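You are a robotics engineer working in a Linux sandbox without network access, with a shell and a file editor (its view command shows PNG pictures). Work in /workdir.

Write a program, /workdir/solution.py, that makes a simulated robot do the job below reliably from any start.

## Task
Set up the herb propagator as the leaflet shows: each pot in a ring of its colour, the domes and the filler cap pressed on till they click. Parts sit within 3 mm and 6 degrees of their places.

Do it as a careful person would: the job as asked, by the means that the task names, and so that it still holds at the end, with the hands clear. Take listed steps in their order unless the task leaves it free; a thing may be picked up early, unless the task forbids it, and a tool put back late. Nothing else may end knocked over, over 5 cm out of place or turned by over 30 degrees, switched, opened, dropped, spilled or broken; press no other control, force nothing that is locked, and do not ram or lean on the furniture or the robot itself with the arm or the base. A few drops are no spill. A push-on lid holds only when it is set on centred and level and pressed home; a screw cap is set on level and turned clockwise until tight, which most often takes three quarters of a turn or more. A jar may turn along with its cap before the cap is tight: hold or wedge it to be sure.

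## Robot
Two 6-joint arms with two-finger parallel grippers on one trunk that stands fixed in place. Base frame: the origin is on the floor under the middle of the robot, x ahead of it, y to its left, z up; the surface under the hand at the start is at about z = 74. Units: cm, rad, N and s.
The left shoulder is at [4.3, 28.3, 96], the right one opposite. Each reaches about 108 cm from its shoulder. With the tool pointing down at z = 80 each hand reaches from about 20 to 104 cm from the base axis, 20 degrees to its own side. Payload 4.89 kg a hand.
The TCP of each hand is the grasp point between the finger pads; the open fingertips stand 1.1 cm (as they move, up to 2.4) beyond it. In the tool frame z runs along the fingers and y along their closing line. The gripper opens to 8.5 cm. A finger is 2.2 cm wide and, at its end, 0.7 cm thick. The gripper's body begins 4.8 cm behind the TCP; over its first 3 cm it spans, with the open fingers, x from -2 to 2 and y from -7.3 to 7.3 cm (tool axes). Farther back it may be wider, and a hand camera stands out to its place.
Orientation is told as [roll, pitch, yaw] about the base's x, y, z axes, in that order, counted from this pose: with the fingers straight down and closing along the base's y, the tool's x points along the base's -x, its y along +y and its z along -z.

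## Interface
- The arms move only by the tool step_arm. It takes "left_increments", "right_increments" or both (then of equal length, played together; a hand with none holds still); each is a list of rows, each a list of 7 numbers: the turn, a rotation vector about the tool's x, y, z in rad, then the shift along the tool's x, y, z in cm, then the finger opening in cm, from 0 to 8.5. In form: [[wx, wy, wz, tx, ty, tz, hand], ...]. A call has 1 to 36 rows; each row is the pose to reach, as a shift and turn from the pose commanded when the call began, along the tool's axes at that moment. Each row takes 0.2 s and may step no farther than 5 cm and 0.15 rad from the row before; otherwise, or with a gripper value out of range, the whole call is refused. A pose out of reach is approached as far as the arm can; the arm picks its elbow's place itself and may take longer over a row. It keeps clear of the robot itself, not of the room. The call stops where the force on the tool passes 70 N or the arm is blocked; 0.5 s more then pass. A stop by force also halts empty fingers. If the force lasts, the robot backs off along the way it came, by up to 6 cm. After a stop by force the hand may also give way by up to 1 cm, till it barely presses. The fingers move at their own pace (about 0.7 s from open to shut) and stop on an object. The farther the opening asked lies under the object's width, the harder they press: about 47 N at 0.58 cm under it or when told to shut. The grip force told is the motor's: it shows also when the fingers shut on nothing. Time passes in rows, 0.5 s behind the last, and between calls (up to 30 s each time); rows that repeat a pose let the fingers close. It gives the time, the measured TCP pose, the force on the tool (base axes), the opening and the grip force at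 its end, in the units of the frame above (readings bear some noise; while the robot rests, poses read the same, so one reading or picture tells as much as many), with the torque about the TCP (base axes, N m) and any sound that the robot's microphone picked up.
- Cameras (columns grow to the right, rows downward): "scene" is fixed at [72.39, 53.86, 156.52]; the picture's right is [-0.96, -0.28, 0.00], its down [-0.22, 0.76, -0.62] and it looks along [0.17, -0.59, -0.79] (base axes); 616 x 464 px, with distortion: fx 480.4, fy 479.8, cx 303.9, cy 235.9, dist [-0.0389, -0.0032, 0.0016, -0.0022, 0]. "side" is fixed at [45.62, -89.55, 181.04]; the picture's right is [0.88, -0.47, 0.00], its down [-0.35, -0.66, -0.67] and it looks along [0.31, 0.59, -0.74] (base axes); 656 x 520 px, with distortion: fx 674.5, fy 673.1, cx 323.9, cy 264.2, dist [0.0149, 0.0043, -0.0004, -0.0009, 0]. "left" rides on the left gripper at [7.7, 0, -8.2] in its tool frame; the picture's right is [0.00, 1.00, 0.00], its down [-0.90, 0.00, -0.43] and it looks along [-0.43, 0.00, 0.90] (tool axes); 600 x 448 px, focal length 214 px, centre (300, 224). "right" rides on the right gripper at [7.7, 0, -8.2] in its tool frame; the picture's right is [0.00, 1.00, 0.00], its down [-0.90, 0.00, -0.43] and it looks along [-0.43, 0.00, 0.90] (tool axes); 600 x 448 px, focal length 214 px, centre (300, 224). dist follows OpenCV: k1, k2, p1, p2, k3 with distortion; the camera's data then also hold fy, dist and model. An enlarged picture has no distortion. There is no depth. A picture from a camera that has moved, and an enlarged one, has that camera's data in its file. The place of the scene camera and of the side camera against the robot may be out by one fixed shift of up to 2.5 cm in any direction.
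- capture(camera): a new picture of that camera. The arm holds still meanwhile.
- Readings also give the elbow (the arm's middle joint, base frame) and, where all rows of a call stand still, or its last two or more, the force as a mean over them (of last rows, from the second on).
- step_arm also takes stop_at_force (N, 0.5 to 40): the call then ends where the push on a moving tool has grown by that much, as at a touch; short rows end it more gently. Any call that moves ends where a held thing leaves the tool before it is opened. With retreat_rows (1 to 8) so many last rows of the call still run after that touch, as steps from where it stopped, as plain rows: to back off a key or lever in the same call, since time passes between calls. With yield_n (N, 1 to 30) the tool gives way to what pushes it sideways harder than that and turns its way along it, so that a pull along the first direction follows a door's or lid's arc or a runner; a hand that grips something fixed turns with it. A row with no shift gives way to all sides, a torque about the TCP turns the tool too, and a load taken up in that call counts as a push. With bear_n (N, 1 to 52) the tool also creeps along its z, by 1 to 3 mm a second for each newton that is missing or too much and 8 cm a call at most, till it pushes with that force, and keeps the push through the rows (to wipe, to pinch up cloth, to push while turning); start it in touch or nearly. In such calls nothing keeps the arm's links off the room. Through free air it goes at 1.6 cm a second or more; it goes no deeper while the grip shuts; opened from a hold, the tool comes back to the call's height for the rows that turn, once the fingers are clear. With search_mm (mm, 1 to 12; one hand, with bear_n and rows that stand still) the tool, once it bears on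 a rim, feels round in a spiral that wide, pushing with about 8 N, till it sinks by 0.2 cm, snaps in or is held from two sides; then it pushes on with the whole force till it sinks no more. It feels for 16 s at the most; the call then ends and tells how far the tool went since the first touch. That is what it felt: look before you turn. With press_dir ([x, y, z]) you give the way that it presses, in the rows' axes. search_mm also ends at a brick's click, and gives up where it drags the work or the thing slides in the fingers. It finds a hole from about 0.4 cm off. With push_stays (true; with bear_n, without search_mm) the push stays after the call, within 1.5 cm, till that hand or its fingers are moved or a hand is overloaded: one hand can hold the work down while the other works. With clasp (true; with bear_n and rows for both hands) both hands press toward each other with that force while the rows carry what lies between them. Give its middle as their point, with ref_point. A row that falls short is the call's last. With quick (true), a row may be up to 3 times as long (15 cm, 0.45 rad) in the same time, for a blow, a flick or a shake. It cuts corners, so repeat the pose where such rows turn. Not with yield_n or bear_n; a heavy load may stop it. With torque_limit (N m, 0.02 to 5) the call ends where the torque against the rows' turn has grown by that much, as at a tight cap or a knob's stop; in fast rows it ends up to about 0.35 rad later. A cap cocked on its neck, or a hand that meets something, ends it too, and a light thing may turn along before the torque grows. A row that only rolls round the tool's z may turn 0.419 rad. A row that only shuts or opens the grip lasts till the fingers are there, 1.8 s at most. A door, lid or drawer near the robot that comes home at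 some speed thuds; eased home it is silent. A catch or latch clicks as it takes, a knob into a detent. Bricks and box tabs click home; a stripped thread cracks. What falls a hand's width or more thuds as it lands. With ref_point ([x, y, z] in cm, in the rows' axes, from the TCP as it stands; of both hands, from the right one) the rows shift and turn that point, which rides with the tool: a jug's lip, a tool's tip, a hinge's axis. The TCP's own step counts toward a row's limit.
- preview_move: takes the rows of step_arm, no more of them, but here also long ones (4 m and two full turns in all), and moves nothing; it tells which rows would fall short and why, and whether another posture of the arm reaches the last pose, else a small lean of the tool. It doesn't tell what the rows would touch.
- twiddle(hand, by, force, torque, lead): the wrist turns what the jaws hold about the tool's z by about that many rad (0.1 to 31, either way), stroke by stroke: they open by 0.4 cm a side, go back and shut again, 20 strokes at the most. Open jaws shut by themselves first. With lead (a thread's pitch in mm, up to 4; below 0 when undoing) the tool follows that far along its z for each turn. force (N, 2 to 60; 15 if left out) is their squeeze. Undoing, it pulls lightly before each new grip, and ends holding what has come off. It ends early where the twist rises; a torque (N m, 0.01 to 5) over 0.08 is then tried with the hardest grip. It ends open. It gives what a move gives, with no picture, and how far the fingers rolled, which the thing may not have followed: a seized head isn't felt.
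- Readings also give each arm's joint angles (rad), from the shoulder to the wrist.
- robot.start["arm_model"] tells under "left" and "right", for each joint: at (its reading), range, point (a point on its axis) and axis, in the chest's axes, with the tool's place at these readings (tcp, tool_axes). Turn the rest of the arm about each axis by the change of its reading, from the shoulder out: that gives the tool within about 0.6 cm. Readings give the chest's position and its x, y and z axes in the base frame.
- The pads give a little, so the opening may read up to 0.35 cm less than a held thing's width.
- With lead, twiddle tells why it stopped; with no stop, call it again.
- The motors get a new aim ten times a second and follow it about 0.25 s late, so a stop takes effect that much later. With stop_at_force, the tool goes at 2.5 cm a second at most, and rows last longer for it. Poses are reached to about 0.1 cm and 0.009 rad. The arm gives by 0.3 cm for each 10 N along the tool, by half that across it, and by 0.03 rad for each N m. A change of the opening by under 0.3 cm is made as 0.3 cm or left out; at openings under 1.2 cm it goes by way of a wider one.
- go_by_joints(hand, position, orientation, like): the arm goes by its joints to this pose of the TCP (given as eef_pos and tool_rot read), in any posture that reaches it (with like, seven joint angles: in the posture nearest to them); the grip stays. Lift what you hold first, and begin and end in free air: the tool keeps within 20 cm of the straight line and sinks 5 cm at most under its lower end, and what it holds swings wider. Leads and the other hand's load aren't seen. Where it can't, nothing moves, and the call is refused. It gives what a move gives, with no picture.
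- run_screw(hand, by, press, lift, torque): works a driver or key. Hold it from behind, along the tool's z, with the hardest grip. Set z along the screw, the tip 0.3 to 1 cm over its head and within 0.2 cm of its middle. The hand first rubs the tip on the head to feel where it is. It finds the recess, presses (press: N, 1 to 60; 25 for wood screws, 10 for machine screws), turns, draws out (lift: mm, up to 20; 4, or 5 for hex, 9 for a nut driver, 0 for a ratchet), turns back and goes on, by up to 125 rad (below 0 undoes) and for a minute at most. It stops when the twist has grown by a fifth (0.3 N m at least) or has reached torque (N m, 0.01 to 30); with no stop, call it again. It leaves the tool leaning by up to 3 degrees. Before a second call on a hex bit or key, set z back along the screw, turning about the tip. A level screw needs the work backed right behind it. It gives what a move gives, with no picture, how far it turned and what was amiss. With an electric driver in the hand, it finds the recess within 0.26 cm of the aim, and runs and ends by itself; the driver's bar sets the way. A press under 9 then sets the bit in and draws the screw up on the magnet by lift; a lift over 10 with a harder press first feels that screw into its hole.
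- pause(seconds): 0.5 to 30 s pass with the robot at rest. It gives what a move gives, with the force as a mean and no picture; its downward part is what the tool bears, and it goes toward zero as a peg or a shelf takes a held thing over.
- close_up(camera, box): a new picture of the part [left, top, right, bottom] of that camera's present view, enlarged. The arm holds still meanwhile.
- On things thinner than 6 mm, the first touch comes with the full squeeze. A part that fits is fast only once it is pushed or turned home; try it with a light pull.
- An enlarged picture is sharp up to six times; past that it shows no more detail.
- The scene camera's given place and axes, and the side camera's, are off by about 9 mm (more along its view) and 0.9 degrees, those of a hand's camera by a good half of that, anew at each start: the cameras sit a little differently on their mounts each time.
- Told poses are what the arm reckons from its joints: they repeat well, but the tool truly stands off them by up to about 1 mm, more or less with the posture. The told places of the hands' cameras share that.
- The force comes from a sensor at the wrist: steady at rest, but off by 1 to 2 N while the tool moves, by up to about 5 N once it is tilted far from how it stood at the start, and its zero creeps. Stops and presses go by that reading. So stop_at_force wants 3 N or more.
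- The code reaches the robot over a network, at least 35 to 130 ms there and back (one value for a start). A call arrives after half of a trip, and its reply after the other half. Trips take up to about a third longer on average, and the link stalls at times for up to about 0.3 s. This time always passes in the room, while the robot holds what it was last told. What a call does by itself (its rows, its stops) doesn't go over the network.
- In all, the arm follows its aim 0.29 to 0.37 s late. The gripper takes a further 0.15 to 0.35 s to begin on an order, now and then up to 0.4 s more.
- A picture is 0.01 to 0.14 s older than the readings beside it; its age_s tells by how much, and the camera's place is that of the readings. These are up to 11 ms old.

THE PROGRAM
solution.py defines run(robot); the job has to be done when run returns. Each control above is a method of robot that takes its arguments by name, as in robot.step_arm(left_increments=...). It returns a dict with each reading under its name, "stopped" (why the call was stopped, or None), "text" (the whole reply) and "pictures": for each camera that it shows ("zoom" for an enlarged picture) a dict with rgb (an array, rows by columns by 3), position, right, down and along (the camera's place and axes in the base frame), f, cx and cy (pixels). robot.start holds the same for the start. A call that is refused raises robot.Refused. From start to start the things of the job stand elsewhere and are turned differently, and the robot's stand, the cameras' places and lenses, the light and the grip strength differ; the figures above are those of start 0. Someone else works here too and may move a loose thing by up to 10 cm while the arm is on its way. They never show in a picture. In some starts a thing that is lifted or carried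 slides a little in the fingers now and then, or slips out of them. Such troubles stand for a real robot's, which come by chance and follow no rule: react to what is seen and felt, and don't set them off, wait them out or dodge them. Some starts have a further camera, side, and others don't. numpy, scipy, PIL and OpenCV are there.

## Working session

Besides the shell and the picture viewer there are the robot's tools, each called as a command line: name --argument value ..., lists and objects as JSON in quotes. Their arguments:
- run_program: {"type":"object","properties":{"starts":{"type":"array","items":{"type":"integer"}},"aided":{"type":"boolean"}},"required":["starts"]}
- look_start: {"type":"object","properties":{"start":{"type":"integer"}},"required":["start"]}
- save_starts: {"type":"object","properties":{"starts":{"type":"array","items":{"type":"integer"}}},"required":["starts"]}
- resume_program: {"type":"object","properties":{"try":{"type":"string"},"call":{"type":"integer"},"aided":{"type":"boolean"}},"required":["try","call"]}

Start 0 reads:
time: 0.0
left_eef_pos: [59.3, 21.71, 102.35]
left_tool_rot: [0.0, 0.0, 0.0]
left_ft_force: [0.0, 0.0, 0.0]
left_torque: [0.0, 0.0, 0.0]
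left_finger_gap: 8.52
left_grip_force: 0.1
left_joint angles: [0.127, 0.187, 0.0, 1.674, 1.861, 1.571, 0.127]
left_elbow: [13.7, 40.3, 137.79]
right_eef_pos: [65.65, -43.51, 100.92]
right_tool_rot: [0.0, 0.0, 0.0]
right_ft_force: [0.0, 0.0, 0.0]
right_torque: [0.0, 0.0, 0.0]
right_finger_gap: 8.52
right_grip_force: 0.1
right_joint angles: [-0.251, 0.257, 0.0, 1.625, 1.881, 1.571, -0.251]
right_elbow: [16.6, -43.99, 137.1]
chest position: [0.01, 0.01, 96.0]
chest axes: [[1.0, 0.0, 0.0], [0.0, 1.0, 0.0], [0.0, 0.0, 1.0]]
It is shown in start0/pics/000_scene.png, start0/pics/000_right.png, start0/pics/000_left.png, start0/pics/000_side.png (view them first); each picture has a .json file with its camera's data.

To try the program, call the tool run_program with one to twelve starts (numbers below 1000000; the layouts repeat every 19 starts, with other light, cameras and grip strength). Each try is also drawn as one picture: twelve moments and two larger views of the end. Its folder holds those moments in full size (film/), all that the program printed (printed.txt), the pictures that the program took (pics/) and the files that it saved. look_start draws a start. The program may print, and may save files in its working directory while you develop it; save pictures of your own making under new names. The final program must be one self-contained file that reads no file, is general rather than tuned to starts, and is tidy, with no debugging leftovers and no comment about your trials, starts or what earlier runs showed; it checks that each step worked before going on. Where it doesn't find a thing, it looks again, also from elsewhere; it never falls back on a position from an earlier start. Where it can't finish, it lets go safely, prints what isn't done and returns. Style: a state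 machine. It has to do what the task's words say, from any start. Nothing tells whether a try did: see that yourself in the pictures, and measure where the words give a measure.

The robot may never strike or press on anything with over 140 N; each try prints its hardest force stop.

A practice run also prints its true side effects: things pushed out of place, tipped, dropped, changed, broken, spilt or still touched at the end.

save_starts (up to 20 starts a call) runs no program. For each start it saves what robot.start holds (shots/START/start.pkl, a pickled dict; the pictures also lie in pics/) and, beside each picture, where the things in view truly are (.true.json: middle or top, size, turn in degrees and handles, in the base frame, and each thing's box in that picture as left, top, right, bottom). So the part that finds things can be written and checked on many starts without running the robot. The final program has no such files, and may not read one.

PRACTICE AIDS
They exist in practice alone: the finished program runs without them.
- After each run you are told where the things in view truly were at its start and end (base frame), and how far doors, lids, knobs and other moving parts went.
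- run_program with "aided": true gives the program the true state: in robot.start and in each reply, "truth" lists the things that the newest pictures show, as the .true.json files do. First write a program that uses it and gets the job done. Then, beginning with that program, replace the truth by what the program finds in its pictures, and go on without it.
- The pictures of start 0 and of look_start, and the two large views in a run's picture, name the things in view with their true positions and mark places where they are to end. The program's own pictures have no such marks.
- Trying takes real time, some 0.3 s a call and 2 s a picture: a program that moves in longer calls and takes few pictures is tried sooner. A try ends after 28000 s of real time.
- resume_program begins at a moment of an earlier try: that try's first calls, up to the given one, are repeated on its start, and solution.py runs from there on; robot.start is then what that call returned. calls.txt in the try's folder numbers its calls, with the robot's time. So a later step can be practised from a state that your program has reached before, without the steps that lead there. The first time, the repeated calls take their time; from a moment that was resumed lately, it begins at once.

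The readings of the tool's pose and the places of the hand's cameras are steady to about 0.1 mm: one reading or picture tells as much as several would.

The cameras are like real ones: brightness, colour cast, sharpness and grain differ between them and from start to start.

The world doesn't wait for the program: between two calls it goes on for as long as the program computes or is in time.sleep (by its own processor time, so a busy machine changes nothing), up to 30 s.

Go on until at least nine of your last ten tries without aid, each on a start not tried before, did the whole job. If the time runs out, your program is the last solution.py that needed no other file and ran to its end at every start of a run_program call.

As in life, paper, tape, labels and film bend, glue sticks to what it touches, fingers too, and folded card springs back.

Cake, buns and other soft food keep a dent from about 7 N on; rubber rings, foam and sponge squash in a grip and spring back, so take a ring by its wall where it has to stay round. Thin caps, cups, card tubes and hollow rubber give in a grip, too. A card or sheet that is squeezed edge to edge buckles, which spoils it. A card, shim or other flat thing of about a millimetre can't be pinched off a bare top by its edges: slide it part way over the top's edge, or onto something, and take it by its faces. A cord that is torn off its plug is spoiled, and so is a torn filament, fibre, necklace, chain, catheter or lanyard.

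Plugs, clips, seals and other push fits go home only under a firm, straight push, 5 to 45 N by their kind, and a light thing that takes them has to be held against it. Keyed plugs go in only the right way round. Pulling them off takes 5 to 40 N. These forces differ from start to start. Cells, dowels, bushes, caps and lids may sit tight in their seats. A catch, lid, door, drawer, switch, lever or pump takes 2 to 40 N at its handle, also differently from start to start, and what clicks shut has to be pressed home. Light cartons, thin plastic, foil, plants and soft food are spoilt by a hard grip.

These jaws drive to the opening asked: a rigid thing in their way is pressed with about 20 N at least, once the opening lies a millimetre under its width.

```bash
cd /workdir; ls -laR . | head -60; cat start0/pics/*.json | head -100; nproc; free -g; python3 -V
```

```text
.:
total 16
drwxr-xr-x  4 agent agent 4096 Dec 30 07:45 .
drwxr-xr-x 22 root  root  4096 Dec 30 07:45 ..
drwxr-xr-x  2 agent agent 4096 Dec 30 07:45 pics
drwxr-xr-x  3 agent agent 4096 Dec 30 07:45 start0

./pics:
total 8
drwxr-xr-x 2 agent agent 4096 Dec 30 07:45 .
drwxr-xr-x 4 agent agent 4096 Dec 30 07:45 ..

./start0:
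total 12
drwxr-xr-x 3 agent agent 4096 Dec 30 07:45 .
drwxr-xr-x 4 agent agent 4096 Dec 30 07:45 ..
drwxr-xr-x 2 agent agent 4096 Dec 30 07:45 pics

./start0/pics:
total 1848
drwxr-xr-x 2 agent agent   4096 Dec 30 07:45 .
drwxr-xr-x 3 agent agent   4096 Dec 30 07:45 ..
-rw-r--r-- 1 agent agent    193 Jan  1  1970 000_left.json
-rw-r--r-- 1 agent agent 424729 Jan  1  1970 000_left.png
-rw-r--r-- 1 agent agent    196 Jan  1  1970 000_right.json
-rw-r--r-- 1 agent agent 395872 Jan  1  1970 000_right.png
-rw-r--r-- 1 agent agent    277 Jan  1  1970 000_scene.json
-rw-r--r-- 1 agent agent 504725 Jan  1  1970 000_scene.png
-rw-r--r-- 1 agent agent    276 Jan  1  1970 000_side.json
-rw-r--r-- 1 agent agent 534888 Jan  1  1970 000_side.png
{"position": [51.65, 21.7, 110.53], "right": [0.0006, 1.0, -0.0017], "down": [0.9034, 0.0002, 0.4287], "along": [0.4287, -0.0018, -0.9034], "f": 214.4, "cx": 300.0, "cy": 224.0, "age_s": 0.045}{"position": [57.92, -43.54, 109.05], "right": [0.0012, 1.0, -0.0019], "down": [0.9035, -0.0003, 0.4287], "along": [0.4287, -0.0023, -0.9035], "f": 214.4, "cx": 300.0, "cy": 224.0, "age_s": 0.022}{"position": [72.39, 53.86, 156.52], "right": [-0.9607, -0.2778, 0.0], "down": [-0.2186, 0.7559, -0.6171], "along": [0.1714, -0.5928, -0.7869], "f": 480.4, "cx": 303.9, "cy": 235.9, "fy": 479.8, "dist": [-0.0389, -0.0032, 0.0016, -0.0022, 0], "model": "radial", "age_s": 0.037}{"position": [45.62, -89.55, 181.04], "right": [0.8838, -0.4678, 0.0], "down": [-0.3474, -0.6563, -0.6697], "along": [0.3133, 0.5919, -0.7426], "f": 674.5, "cx": 323.9, "cy": 264.2, "fy": 673.1, "dist": [0.0149, 0.0043, -0.0004, -0.0009, 0], "model": "radial", "age_s": 0.037}2
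               total        used        free      shared  buff/cache   available
Mem:               3           0           3           0           0           3
Swap:              0           0           0
Python 3.13.15
```

View /workdir/start0/pics/000_scene.png

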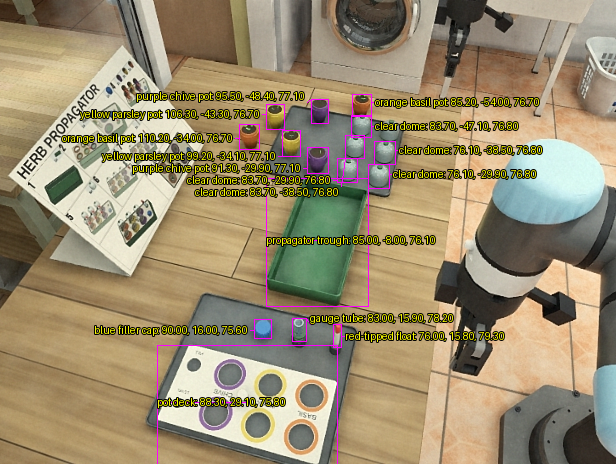

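View /workdir/start0/pics/000_right.png

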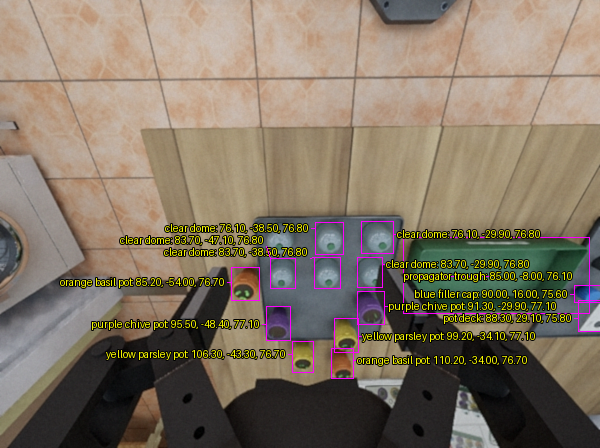

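View /workdir/start0/pics/000_left.png

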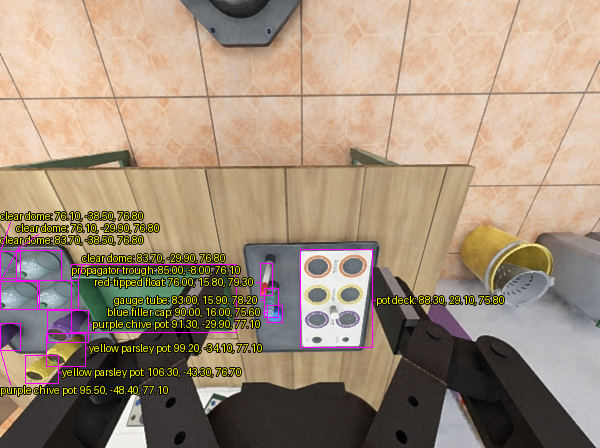

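View /workdir/start0/pics/000_side.png

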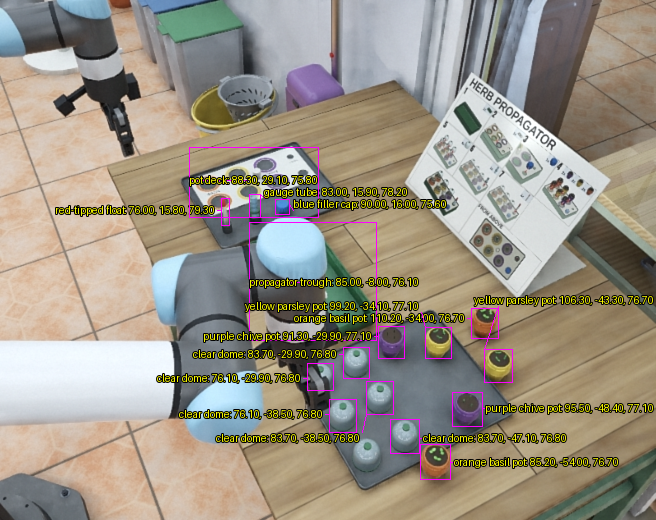

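save_starts --starts '[0,1,2,3,4,5,6,7,8,9,10,11,12,13,14,15,16,17,18]'

```text
shots/0: start.pkl, pics/000_scene.true.json, pics/000_right.true.json, pics/000_left.true.json, pics/000_side.true.json
shots/1: start.pkl, pics/000_scene.true.json, pics/000_right.true.json, pics/000_left.true.json, pics/000_side.true.json
shots/2: start.pkl, pics/000_scene.true.json, pics/000_right.true.json, pics/000_left.true.json, pics/000_side.true.json
shots/3: start.pkl, pics/000_scene.true.json, pics/000_right.true.json, pics/000_left.true.json, pics/000_side.true.json
shots/4: start.pkl, pics/000_scene.true.json, pics/000_right.true.json, pics/000_left.true.json, pics/000_side.true.json
shots/5: start.pkl, pics/000_scene.true.json, pics/000_right.true.json, pics/000_left.true.json, pics/000_side.true.json
shots/6: start.pkl, pics/000_scene.true.json, pics/000_right.true.json, pics/000_left.true.json, pics/000_side.true.json
shots/7: start.pkl, pics/000_scene.true.json, pics/000_right.true.json, pics/000_left.true.json, pics/000_side.true.json
shots/8: start.pkl, pics/000_scene.true.json, pics/000_right.true.json, pics/000_left.true.json, pics/000_side.true.json
shots/9: start.pkl, pics/000_scene.true.json, pics/000_right.true.json, pics/000_left.true.json, pics/000_side.true.json
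shots/10: start.pkl, pics/000_scene.true.json, pics/000_right.true.json, pics/000_left.true.json, pics/000_side.true.json
shots/11: start.pkl, pics/000_scene.true.json, pics/000_right.true.json, pics/000_left.true.json, pics/000_side.true.json
shots/12: start.pkl, pics/000_scene.true.json, pics/000_right.true.json, pics/000_left.true.json, pics/000_side.true.json
shots/13: start.pkl, pics/000_scene.true.json, pics/000_right.true.json, pics/000_left.true.json, pics/000_side.true.json
shots/14: start.pkl, pics/000_scene.true.json, pics/000_right.true.json, pics/000_left.true.json, pics/000_side.true.json
shots/15: start.pkl, pics/000_scene.true.json, pics/000_right.true.json, pics/000_left.true.json, pics/000_side.true.json
shots/16: start.pkl, pics/000_scene.true.json, pics/000_right.true.json, pics/000_left.true.json, pics/000_side.true.json
shots/17: start.pkl, pics/000_scene.true.json, pics/000_right.true.json, pics/000_left.true.json, pics/000_side.true.json
shots/18: start.pkl, pics/000_scene.true.json, pics/000_right.true.json, pics/000_left.true.json, pics/000_side.true.json
```

```bash
cd /workdir; ls -R shots | head -40; cat shots/0/pics/*scene.true.json; pip list 2>/dev/null
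```

```text
shots:
0
1
10
11
12
13
14
15
16
17
18
2
3
4
5
6
7
8
9

shots/0:
pics
start.pkl

shots/0/pics:
000_left.json
000_left.png
000_left.true.json
000_right.json
000_right.png
000_right.true.json
000_scene.json
000_scene.png
000_scene.true.json
000_side.json
000_side.png
000_side.true.json

shots/1:
{"time_s": 0.0, "things": [{"name": "propagator trough", "centre": [85.0, -8.0, 76.1], "size": [29.2, 15.2, 4.2], "yaw": -90.0, "tilt": 0, "foot_top_z": [74.0, 78.2], "box": [266, 178, 368, 306]}, {"name": "gauge tube", "centre": [83.0, 15.9, 78.2], "size": [2.5, 2.5, 7.6], "yaw": -89.0, "tilt": 0, "foot_top_z": [74.4, 82.0], "box": [292, 318, 306, 341]}, {"name": "red-tipped float", "centre": [76.0, 15.8, 79.3], "size": [1.0, 1.0, 9.9], "yaw": -89.0, "tilt": 0, "foot_top_z": [74.4, 84.3], "box": [333, 324, 341, 347]}, {"name": "pot deck", "centre": [88.3, 29.1, 75.8], "size": [28.4, 14.4, 2.9], "yaw": 1.0, "tilt": 0, "foot_top_z": [74.4, 77.3], "box": [157, 345, 337, 465]}, {"name": "orange basil pot", "centre": [110.2, -34.0, 76.7], "size": [4.8, 4.8, 5.4], "yaw": -14.0, "tilt": 0, "foot_top_z": [74.0, 79.4], "box": [239, 124, 259, 149]}, {"name": "orange basil pot", "centre": [85.2, -54.0, 76.7], "size": [4.8, 4.8, 5.4], "yaw": -3.0, "tilt": 0, "foot_top_z": [74.0, 79.4], "box": [352, 94, 371, 116]}, {"name": "yellow parsley pot", "centre": [106.3, -43.3, 76.7], "size": [4.8, 4.8, 5.4], "yaw": -160.0, "tilt": 0, "foot_top_z": [74.0, 79.4], "box": [266, 104, 284, 129]}, {"name": "yellow parsley pot", "centre": [99.2, -34.1, 77.1], "size": [4.8, 4.8, 5.4], "yaw": -7.0, "tilt": 0, "foot_top_z": [74.4, 79.8], "box": [282, 130, 300, 156]}, {"name": "purple chive pot", "centre": [95.5, -48.4, 77.1], "size": [4.8, 4.8, 5.4], "yaw": 31.0, "tilt": 0, "foot_top_z": [74.4, 79.8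], "box": [311, 99, 328, 123]}, {"name": "purple chive pot", "centre": [91.3, -29.9, 77.1], "size": [4.8, 4.8, 5.4], "yaw": -90.0, "tilt": 0, "foot_top_z": [74.4, 79.8], "box": [307, 147, 328, 173]}, {"name": "clear dome", "centre": [83.7, -29.9, 76.8], "size": [4.9, 4.9, 4.8], "yaw": -90.0, "tilt": 0, "foot_top_z": [74.4, 79.2], "box": [337, 158, 357, 182]}, {"name": "clear dome", "centre": [83.7, -38.5, 76.8], "size": [4.9, 4.9, 4.8], "yaw": -90.0, "tilt": 0, "foot_top_z": [74.4, 79.2], "box": [345, 135, 364, 158]}, {"name": "blue filler cap", "centre": [90.0, 16.0, 75.6], "size": [3.2, 3.2, 2.4], "yaw": -89.0, "tilt": 0, "foot_top_z": [74.4, 76.8], "box": [254, 319, 271, 338]}, {"name": "clear dome", "centre": [83.7, -47.1, 76.8], "size": [4.9, 4.9, 4.8], "yaw": -90.0, "tilt": 0, "foot_top_z": [74.4, 79.2], "box": [351, 115, 371, 137]}, {"name": "clear dome", "centre": [76.1, -29.9, 76.8], "size": [4.9, 4.9, 4.8], "yaw": -90.0, "tilt": 0, "foot_top_z": [74.4, 79.2], "box": [368, 164, 389, 188]}, {"name": "clear dome", "centre": [76.1, -38.5, 76.8], "size": [4.9, 4.9, 4.8], "yaw": -90.0, "tilt": 0, "foot_top_z": [74.4, 79.2], "box": [374, 141, 395, 164]}]}
```

```bash
cd /workdir; cat > t0.py <<'E'
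import pickle,json,glob,numpy as np
s=pickle.load(open('shots/0/start.pkl','rb'))
for k,v in s.items():
    if k=='pictures':
        for c,p in v.items(): print(c,{a:(b.shape if hasattr(b,'shape') and b.size>9 else b) for a,b in p.items()})
    else: print(k,v)
for i in range(19):
    s=pickle.load(open(f'shots/{i}/start.pkl','rb'))
    print('==',i,list(s['pictures']),s['left_eef_pos'],s['right_eef_pos'],s['chest position'],s['pictures']['scene']['position'], s['pictures'].get('side',{}).get('position'))
    seen={}
    for f in glob.glob(f'shots/{i}/pics/*.true.json'):
        for t in json.load(open(f))['things']:
            seen[(t['name'],tuple(t['centre']))]=t
    for k in sorted(seen): t=seen[k]; print('   ',t['name'],t['centre'],t['size'],t['yaw'],t['foot_top_z'], {a:b for a,b in t.items() if a not in('name','centre','size','yaw','foot_top_z','box','tilt')} or '')
E
python3 t0.py > t0.txt; head -130 t0.txt; python3 -c "
import sys,pkgutil
print([m.name for m in pkgutil.iter_modules() if 'site-packages' in str(m.module_finder) or 'dist-packages' in str(m.module_finder)])
import cv2,scipy,numpy;print(cv2.__version__,scipy.__version__,numpy.__version__)"
```

```text
stopped None
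text time: 0.0
left_eef_pos: [59.3, 21.71, 102.35]
left_tool_rot: [0.0, 0.0, 0.0]
left_ft_force: [0.0, 0.0, 0.0]
left_torque: [0.0, 0.0, 0.0]
left_finger_gap: 8.52
left_grip_force: 0.1
left_joint angles: [0.127, 0.187, 0.0, 1.674, 1.861, 1.571, 0.127]
left_elbow: [13.7, 40.3, 137.79]
right_eef_pos: [65.65, -43.51, 100.92]
right_tool_rot: [0.0, 0.0, 0.0]
right_ft_force: [0.0, 0.0, 0.0]
right_torque: [0.0, 0.0, 0.0]
right_finger_gap: 8.52
right_grip_force: 0.1
right_joint angles: [-0.251, 0.257, 0.0, 1.625, 1.881, 1.571, -0.251]
right_elbow: [16.6, -43.99, 137.1]
chest position: [0.01, 0.01, 96.0]
chest axes: [[1.0, 0.0, 0.0], [0.0, 1.0, 0.0], [0.0, 0.0, 1.0]]
time 0.0
left_eef_pos [59.3, 21.71, 102.35]
left_tool_rot [0.0, 0.0, 0.0]
left_ft_force [0.0, 0.0, 0.0]
left_torque [0.0, 0.0, 0.0]
left_finger_gap 8.52
left_grip_force 0.1
left_joint angles [0.127, 0.187, 0.0, 1.674, 1.861, 1.571, 0.127]
left_elbow [13.7, 40.3, 137.79]
right_eef_pos [65.65, -43.51, 100.92]
right_tool_rot [0.0, 0.0, 0.0]
right_ft_force [0.0, 0.0, 0.0]
right_torque [0.0, 0.0, 0.0]
right_finger_gap 8.52
right_grip_force 0.1
right_joint angles [-0.251, 0.257, 0.0, 1.625, 1.881, 1.571, -0.251]
right_elbow [16.6, -43.99, 137.1]
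chest position [0.01, 0.01, 96.0]
chest axes [[1.0, 0.0, 0.0], [0.0, 1.0, 0.0], [0.0, 0.0, 1.0]]
scene {'position': array([ 72.39,  53.86, 156.52]), 'right': array([-0.9607, -0.2778,  0.    ]), 'down': array([-0.2186,  0.7559, -0.6171]), 'along': array([ 0.1714, -0.5928, -0.7869]), 'f': 480.4, 'cx': 303.9, 'cy': 235.9, 'fy': 479.8, 'dist': array([-0.0389, -0.0032,  0.0016, -0.0022,  0.    ]), 'model': 'radial', 'age_s': 0.037, 'rgb': (464, 616, 3)}
right {'position': array([ 57.92, -43.54, 109.05]), 'right': array([ 0.0012,  1.    , -0.0019]), 'down': array([ 9.035e-01, -3.000e-04,  4.287e-01]), 'along': array([ 0.4287, -0.0023, -0.9035]), 'f': 214.4, 'cx': 300.0, 'cy': 224.0, 'age_s': 0.022, 'rgb': (448, 600, 3)}
left {'position': array([ 51.65,  21.7 , 110.53]), 'right': array([ 6.0e-04,  1.0e+00, -1.7e-03]), 'down': array([9.034e-01, 2.000e-04, 4.287e-01]), 'along': array([ 0.4287, -0.0018, -0.9034]), 'f': 214.4, 'cx': 300.0, 'cy': 224.0, 'age_s': 0.045, 'rgb': (448, 600, 3)}
side {'position': array([ 45.62, -89.55, 181.04]), 'right': array([ 0.8838, -0.4678,  0.    ]), 'down': array([-0.3474, -0.6563, -0.6697]), 'along': array([ 0.3133,  0.5919, -0.7426]), 'f': 674.5, 'cx': 323.9, 'cy': 264.2, 'fy': 673.1, 'dist': array([ 0.0149,  0.0043, -0.0004, -0.0009,  0.    ]), 'model': 'radial', 'age_s': 0.037, 'rgb': (520, 656, 3)}
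arm_model {'left': {'at': [0.12671, 0.18658, 0.0, 1.67395, 1.86122, 1.57045, 0.12689], 'range': [[-2.96706, 2.96706], [-1.65806, 1.95477], [0.0, 0.0], [0.03491, 2.86234], [-1.15192, 4.76475], [-2.96706, 2.96706], [-3.05433, 3.05433]], 'point': [[6.0, 42.0, 0.0], [4.26, 28.31, 0.0], [4.26, 28.31, 0.0], [13.73, 40.31, 41.76], [51.0, 35.56, 30.56], [49.39, 22.96, 30.56], [59.32, 21.7, 20.57]], 'axis': [[0.0, 0.0, -1.0], [0.1264, 0.992, 0.0], [0.0, 0.0, 0.0], [0.1264, 0.992, 0.0], [-0.1264, -0.992, 0.0], [0.992, -0.1264, 0.0006], [-0.0006, 0.0004, 1.0]], 'slides': [False, False, False, False, False, False, False], 'tcp': [59.33, 21.69, 6.36], 'tool_axes': [[-1.0, -0.0001, -0.0006], [-0.0001, 1.0, -0.0004], [0.0006, -0.0004, -1.0]]}, 'right': {'at': [-0.25185, 0.25709, 0.0, 1.62438, 1.88216, 1.57132, -0.25133], 'range': [[-2.96706, 2.96706], [-1.65806, 1.95477], [0.0, 0.0], [0.03491, 2.86234], [-1.15192, 4.76475], [-2.96706, 2.96706], [-3.05433, 3.05433]], 'point': [[6.0, -42.0, 0.0], [9.44, -28.64, 0.0], [9.44, -28.64, 0.0], [16.64, -44.02, 41.1], [52.79, -53.32, 29.12], [55.95, -41.02, 29.12], [65.64, -43.52, 19.12]], 'axis': [[0.0, 0.0, 1.0], [0.2492, 0.9685, 0.0], [0.0, 0.0, 0.0], [0.2492, 0.9685, 0.0], [-0.2492, -0.9685, 0.0], [-0.9685, 0.2492, -0.0006], [0.0005, -0.0006, -1.0]], 'slides': [False, False, False, False, False, False, False], 'tcp': [65.65, -43.52, 4.92], 'tool_axes': [[-1.0, 0.0005, -0.0005], [0.0005, 1.0, -0.0006], [0.0005, -0.0006, -1.0]]}}
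== 0 ['scene', 'right', 'left', 'side'] [59.3, 21.71, 102.35] [65.65, -43.51, 100.92] [0.01, 0.01, 96.0] [ 72.39  53.86 156.52] [ 45.62 -89.55 181.04]
    blue filler cap [90.0, 16.0, 75.6] [3.2, 3.2, 2.4] -89.0 [74.4, 76.8] 
    clear dome [76.1, -38.5, 76.8] [4.9, 4.9, 4.8] -90.0 [74.4, 79.2] 
    clear dome [76.1, -29.9, 76.8] [4.9, 4.9, 4.8] -90.0 [74.4, 79.2] 
    clear dome [83.7, -47.1, 76.8] [4.9, 4.9, 4.8] -90.0 [74.4, 79.2] 
    clear dome [83.7, -38.5, 76.8] [4.9, 4.9, 4.8] -90.0 [74.4, 79.2] 
    clear dome [83.7, -29.9, 76.8] [4.9, 4.9, 4.8] -90.0 [74.4, 79.2] 
    gauge tube [83.0, 15.9, 78.2] [2.5, 2.5, 7.6] -89.0 [74.4, 82.0] 
    orange basil pot [85.2, -54.0, 76.7] [4.8, 4.8, 5.4] -3.0 [74.0, 79.4] 
    orange basil pot [110.2, -34.0, 76.7] [4.8, 4.8, 5.4] -14.0 [74.0, 79.4] 
    pot deck [88.3, 29.1, 75.8] [28.4, 14.4, 2.9] 1.0 [74.4, 77.3] 
    propagator trough [85.0, -8.0, 76.1] [29.2, 15.2, 4.2] -90.0 [74.0, 78.2] 
    purple chive pot [91.3, -29.9, 77.1] [4.8, 4.8, 5.4] -90.0 [74.4, 79.8] 
    purple chive pot [95.5, -48.4, 77.1] [4.8, 4.8, 5.4] 31.0 [74.4, 79.8] 
    red-tipped float [76.0, 15.8, 79.3] [1.0, 1.0, 9.9] -89.0 [74.4, 84.3] 
    yellow parsley pot [99.2, -34.1, 77.1] [4.8, 4.8, 5.4] -7.0 [74.4, 79.8] 
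    yellow parsley pot [106.3, -43.3, 76.7] [4.8, 4.8, 5.4] -160.0 [74.0, 79.4] 
== 1 ['scene', 'right', 'left', 'side'] [53.0, 18.38, 104.39] [59.71, -38.93, 101.23] [0.01, -0.01, 95.99] [ 69.64 -66.37 161.68] [ 55.81  48.91 160.63]
    blue filler cap [90.0, 19.3, 75.6] [3.2, 3.2, 2.4] -90.0 [74.4, 76.8] 
    clear dome [76.1, -33.5, 76.8] [4.9, 4.9, 4.8] -90.0 [74.4, 79.2] 
    clear dome [76.1, -24.9, 76.8] [4.9, 4.9, 4.8] -90.0 [74.4, 79.2] 
    clear dome [83.7, -42.1, 76.8] [4.9, 4.9, 4.8] -90.0 [74.4, 79.2] 
    clear dome [83.7, -33.5, 76.8] [4.9, 4.9, 4.8] -90.0 [74.4, 79.2] 
    clear dome [83.7, -24.9, 76.8] [4.9, 4.9, 4.8] -90.0 [74.4, 79.2] 
    gauge tube [83.0, 19.3, 78.2] [2.5, 2.5, 7.6] -90.0 [74.4, 82.0] 
    orange basil pot [91.3, -33.5, 77.1] [4.8, 4.8, 5.4] -90.0 [74.4, 79.8] 
    orange basil pot [102.0, -33.2, 77.1] [4.8, 4.8, 5.4] -27.0 [74.4, 79.8] 
    pot deck [88.5, 32.5, 75.8] [28.4, 14.4, 2.9] 0.0 [74.4, 77.3] 
    propagator trough [83.0, -3.2, 76.1] [29.2, 15.2, 4.2] -90.0 [74.0, 78.2] 
    purple chive pot [84.6, -49.4, 76.7] [4.8, 4.8, 5.4] 55.0 [74.0, 79.4] 
    purple chive pot [107.5, -49.5, 76.7] [4.8, 4.8, 5.4] 66.0 [74.0, 79.4] 
    red-tipped float [76.0, 19.3, 79.3] [1.0, 1.0, 9.9] -90.0 [74.4, 84.3] 
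    yellow parsley pot [94.2, -41.1, 77.1] [4.8, 4.8, 5.4] -119.0 [74.4, 79.8] 
    yellow parsley pot [98.9, -24.9, 77.1] [4.8, 4.8, 5.4] -90.0 [74.4, 79.8] 
== 2 ['scene', 'right', 'left', 'side'] [58.32, 27.14, 99.22] [65.17, -28.76, 103.5] [-0.0, 0.0, 96.01] [ 60.67 -53.26 158.87] [ 57.04 103.02 166.61]
    blue filler cap [90.0, 30.7, 75.6] [3.2, 3.2, 2.4] -89.0 [74.4, 76.8] 
    clear dome [76.1, -23.5, 76.8] [4.9, 4.9, 4.8] -90.0 [74.4, 79.2] 
    clear dome [76.1, -14.9, 76.8] [4.9, 4.9, 4.8] -90.0 [74.4, 79.2] 
    clear dome [83.7, -32.1, 76.8] [4.9, 4.9, 4.8] -90.0 [74.4, 79.2] 
    clear dome [83.7, -23.5, 76.8] [4.9, 4.9, 4.8] -90.0 [74.4, 79.2] 
    clear dome [83.7, -14.9, 76.8] [4.9, 4.9, 4.8] -90.0 [74.4, 79.2] 
    gauge tube [83.0, 30.6, 78.2] [2.5, 2.5, 7.6] -89.0 [74.4, 82.0] 
    orange basil pot [102.3, -26.9, 77.1] [4.8, 4.8, 5.4] 92.0 [74.4, 79.8] 
    orange basil pot [111.3, -34.6, 76.7] [4.8, 4.8, 5.4] -55.0 [74.0, 79.4] 
    pot deck [88.3, 43.9, 75.8] [28.4, 14.4, 2.9] 1.0 [74.4, 77.3] 
    propagator trough [82.8, 6.9, 76.1] [29.2, 15.2, 4.2] -92.0 [74.0, 78.2] 
    purple chive pot [91.3, -14.9, 77.1] [4.8, 4.8, 5.4] -90.0 [74.4, 79.8] 
    purple chive pot [109.8, -22.1, 76.7] [4.8, 4.8, 5.4] -7.0 [74.0, 79.4] 
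    red-tipped float [76.0, 30.5, 79.3] [1.0, 1.0, 9.9] -89.0 [74.4, 84.3] 
    yellow parsley pot [94.1, -38.9, 76.7] [4.8, 4.8, 5.4] 44.0 [74.0, 79.4] 
    yellow parsley pot [98.9, -14.9, 77.1] [4.8, 4.8, 5.4] -90.0 [74.4, 79.8] 
== 3 ['scene', 'right', 'left', 'side'] [56.23, 21.5, 98.8] [60.73, -31.66, 107.58] [-0.03, 0.01, 95.99] [ 45.53  40.51 160.36] [ 62.38 -64.44 160.44]
    blue filler cap [89.7, 19.7, 75.6] [3.2, 3.2, 2.4] -88.0 [74.4, 76.8] 
    clear dome [76.1, -33.5, 76.8] [4.9, 4.9, 4.8] -90.0 [74.4, 79.2] 
    clear dome [76.1, -24.9, 76.8] [4.9, 4.9, 4.8] -90.0 [74.4, 79.2] 
    clear dome [83.7, -42.1, 76.8] [4.9, 4.9, 4.8] -90.0 [74.4, 79.2] 
    clear dome [83.7, -33.5, 76.8] [4.9, 4.9, 4.8] -90.0 [74.4, 79.2] 
    clear dome [83.7, -24.9, 76.8] [4.9, 4.9, 4.8] -90.0 [74.4, 79.2] 
    gauge tube [82.7, 19.5, 78.2] [2.5, 2.5, 7.6] -88.0 [74.4, 82.0] 
    orange basil pot [90.3, -44.8, 77.1] [4.8, 4.8, 5.4] -6.0 [74.4, 79.8] 
    orange basil pot [91.3, -33.5, 77.1] [4.8, 4.8, 5.4] -90.0 [74.4, 79.8] 
    pot deck [87.8, 32.9, 75.8] [28.4, 14.4, 2.9] 2.0 [74.4, 77.3] 
    propagator trough [82.7, -3.4, 76.1] [29.2, 15.2, 4.2] -87.0 [74.0, 78.2] 
    purple chive pot [91.3, -24.9, 77.1] [4.8, 4.8, 5.4] -90.0 [74.4, 79.8] 
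    purple chive pot [108.2, -50.6, 76.7] [4.8, 4.8, 5.4] -10.0 [74.0, 79.4] 
    red-tipped float [75.7, 19.3, 79.3] [1.0, 1.0, 9.9] -88.0 [74.4, 84.3] 
    yellow parsley pot [108.2, -42.7, 76.7] [4.8, 4.8, 5.4] -145.0 [74.0, 79.4] 
    yellow parsley pot [111.1, -29.8, 76.7] [4.8, 4.8, 5.4] -138.0 [74.0, 79.4] 
== 4 ['scene', 'right', 'left', 'side'] [64.23, 7.72, 100.81] [50.49, -41.64, 99.32] [-0.0, -0.0, 96.0] [ 63.51 -66.29 168.26] [ 58.29  52.94 197.06]
    blue filler cap [90.0, 9.3, 75.6] [3.2, 3.2, 2.4] -90.0 [74.4, 76.8] 
    clear dome [76.1, -43.5, 76.8] [4.9, 4.9, 4.8] -90.0 [74.4, 79.2] 
    clear dome [76.1, -34.9, 76.8] [4.9, 4.9, 4.8] -90.0 [74.4, 79.2] 
    clear dome [83.7, -52.1, 76.8] [4.9, 4.9, 4.8] -90.0 [74.4, 79.2] 
    clear dome [83.7, -43.5, 76.8] [4.9, 4.9, 4.8] -90.0 [74.4, 79.2] 
    clear dome [83.7, -34.9, 76.8] [4.9, 4.9, 4.8] -90.0 [74.4, 79.2] 
    gauge tube [83.0, 9.3, 78.2] [2.5, 2.5, 7.6] -90.0 [74.4, 82.0] 
    orange basil pot [100.2, -38.7, 77.1] [4.8, 4.8, 5.4] 169.0 [74.4, 79.8] 
    orange basil pot [110.9, -48.0, 76.7] [4.8, 4.8, 5.4] 57.0 [74.0, 79.4] 
    pot deck [88.5, 22.5, 75.8] [28.4, 14.4, 2.9] 0.0 [74.4, 77.3] 
    propagator trough [84.8, -13.1, 76.1] [29.2, 15.2, 4.2] -87.0 [74.0, 78.2] 
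    purple chive pot [84.9, -59.5, 76.7] [4.8, 4.8, 5.4] -104.0 [74.0, 79.4] 
    purple chive pot [90.9, -44.5, 77.1] [4.8, 4.8, 5.4] -140.0 [74.4, 79.8] 
    red-tipped float [76.0, 9.3, 79.3] [1.0, 1.0, 9.9] -90.0 [74.4, 84.3] 
    yellow parsley pot [91.3, -52.1, 77.1] [4.8, 4.8, 5.4] -90.0 [74.4, 79.8] 
    yellow parsley pot [111.0, -39.2, 76.7] [4.8, 4.8, 5.4] -174.0 [74.0, 79.4] 
== 5 ['scene', 'right', 'left', 'side'] [59.84, 21.75, 109.2] [64.33, -30.3, 98.43] [0.0, -0.02, 96.02] [ 68.53 -62.45 160.33] [ 56.74  68.24 137.38]
['OpenGL', 'PIL', 'absl', 'etils', 'fsspec', 'glfw', 'importlib_resources', 'mujoco', 'numpy', 'scipy', 'typing_extensions', 'zipp']
4.12.0 1.16.1 2.3.5
```

```bash
cd /workdir; mkdir -p v; python3 -c "
from PIL import Image
W=Image.new('RGB',(616*3,464*3))
for n in range(2):
  for i in range(9):
    W.paste(Image.open(f'shots/{i+9*n+1}/pics/000_scene.png').resize((616,464)),(616*(i%3),464*(i//3)))
  W.save(f'v/scenes{n}.png')
"
```

```text
(no output)
```

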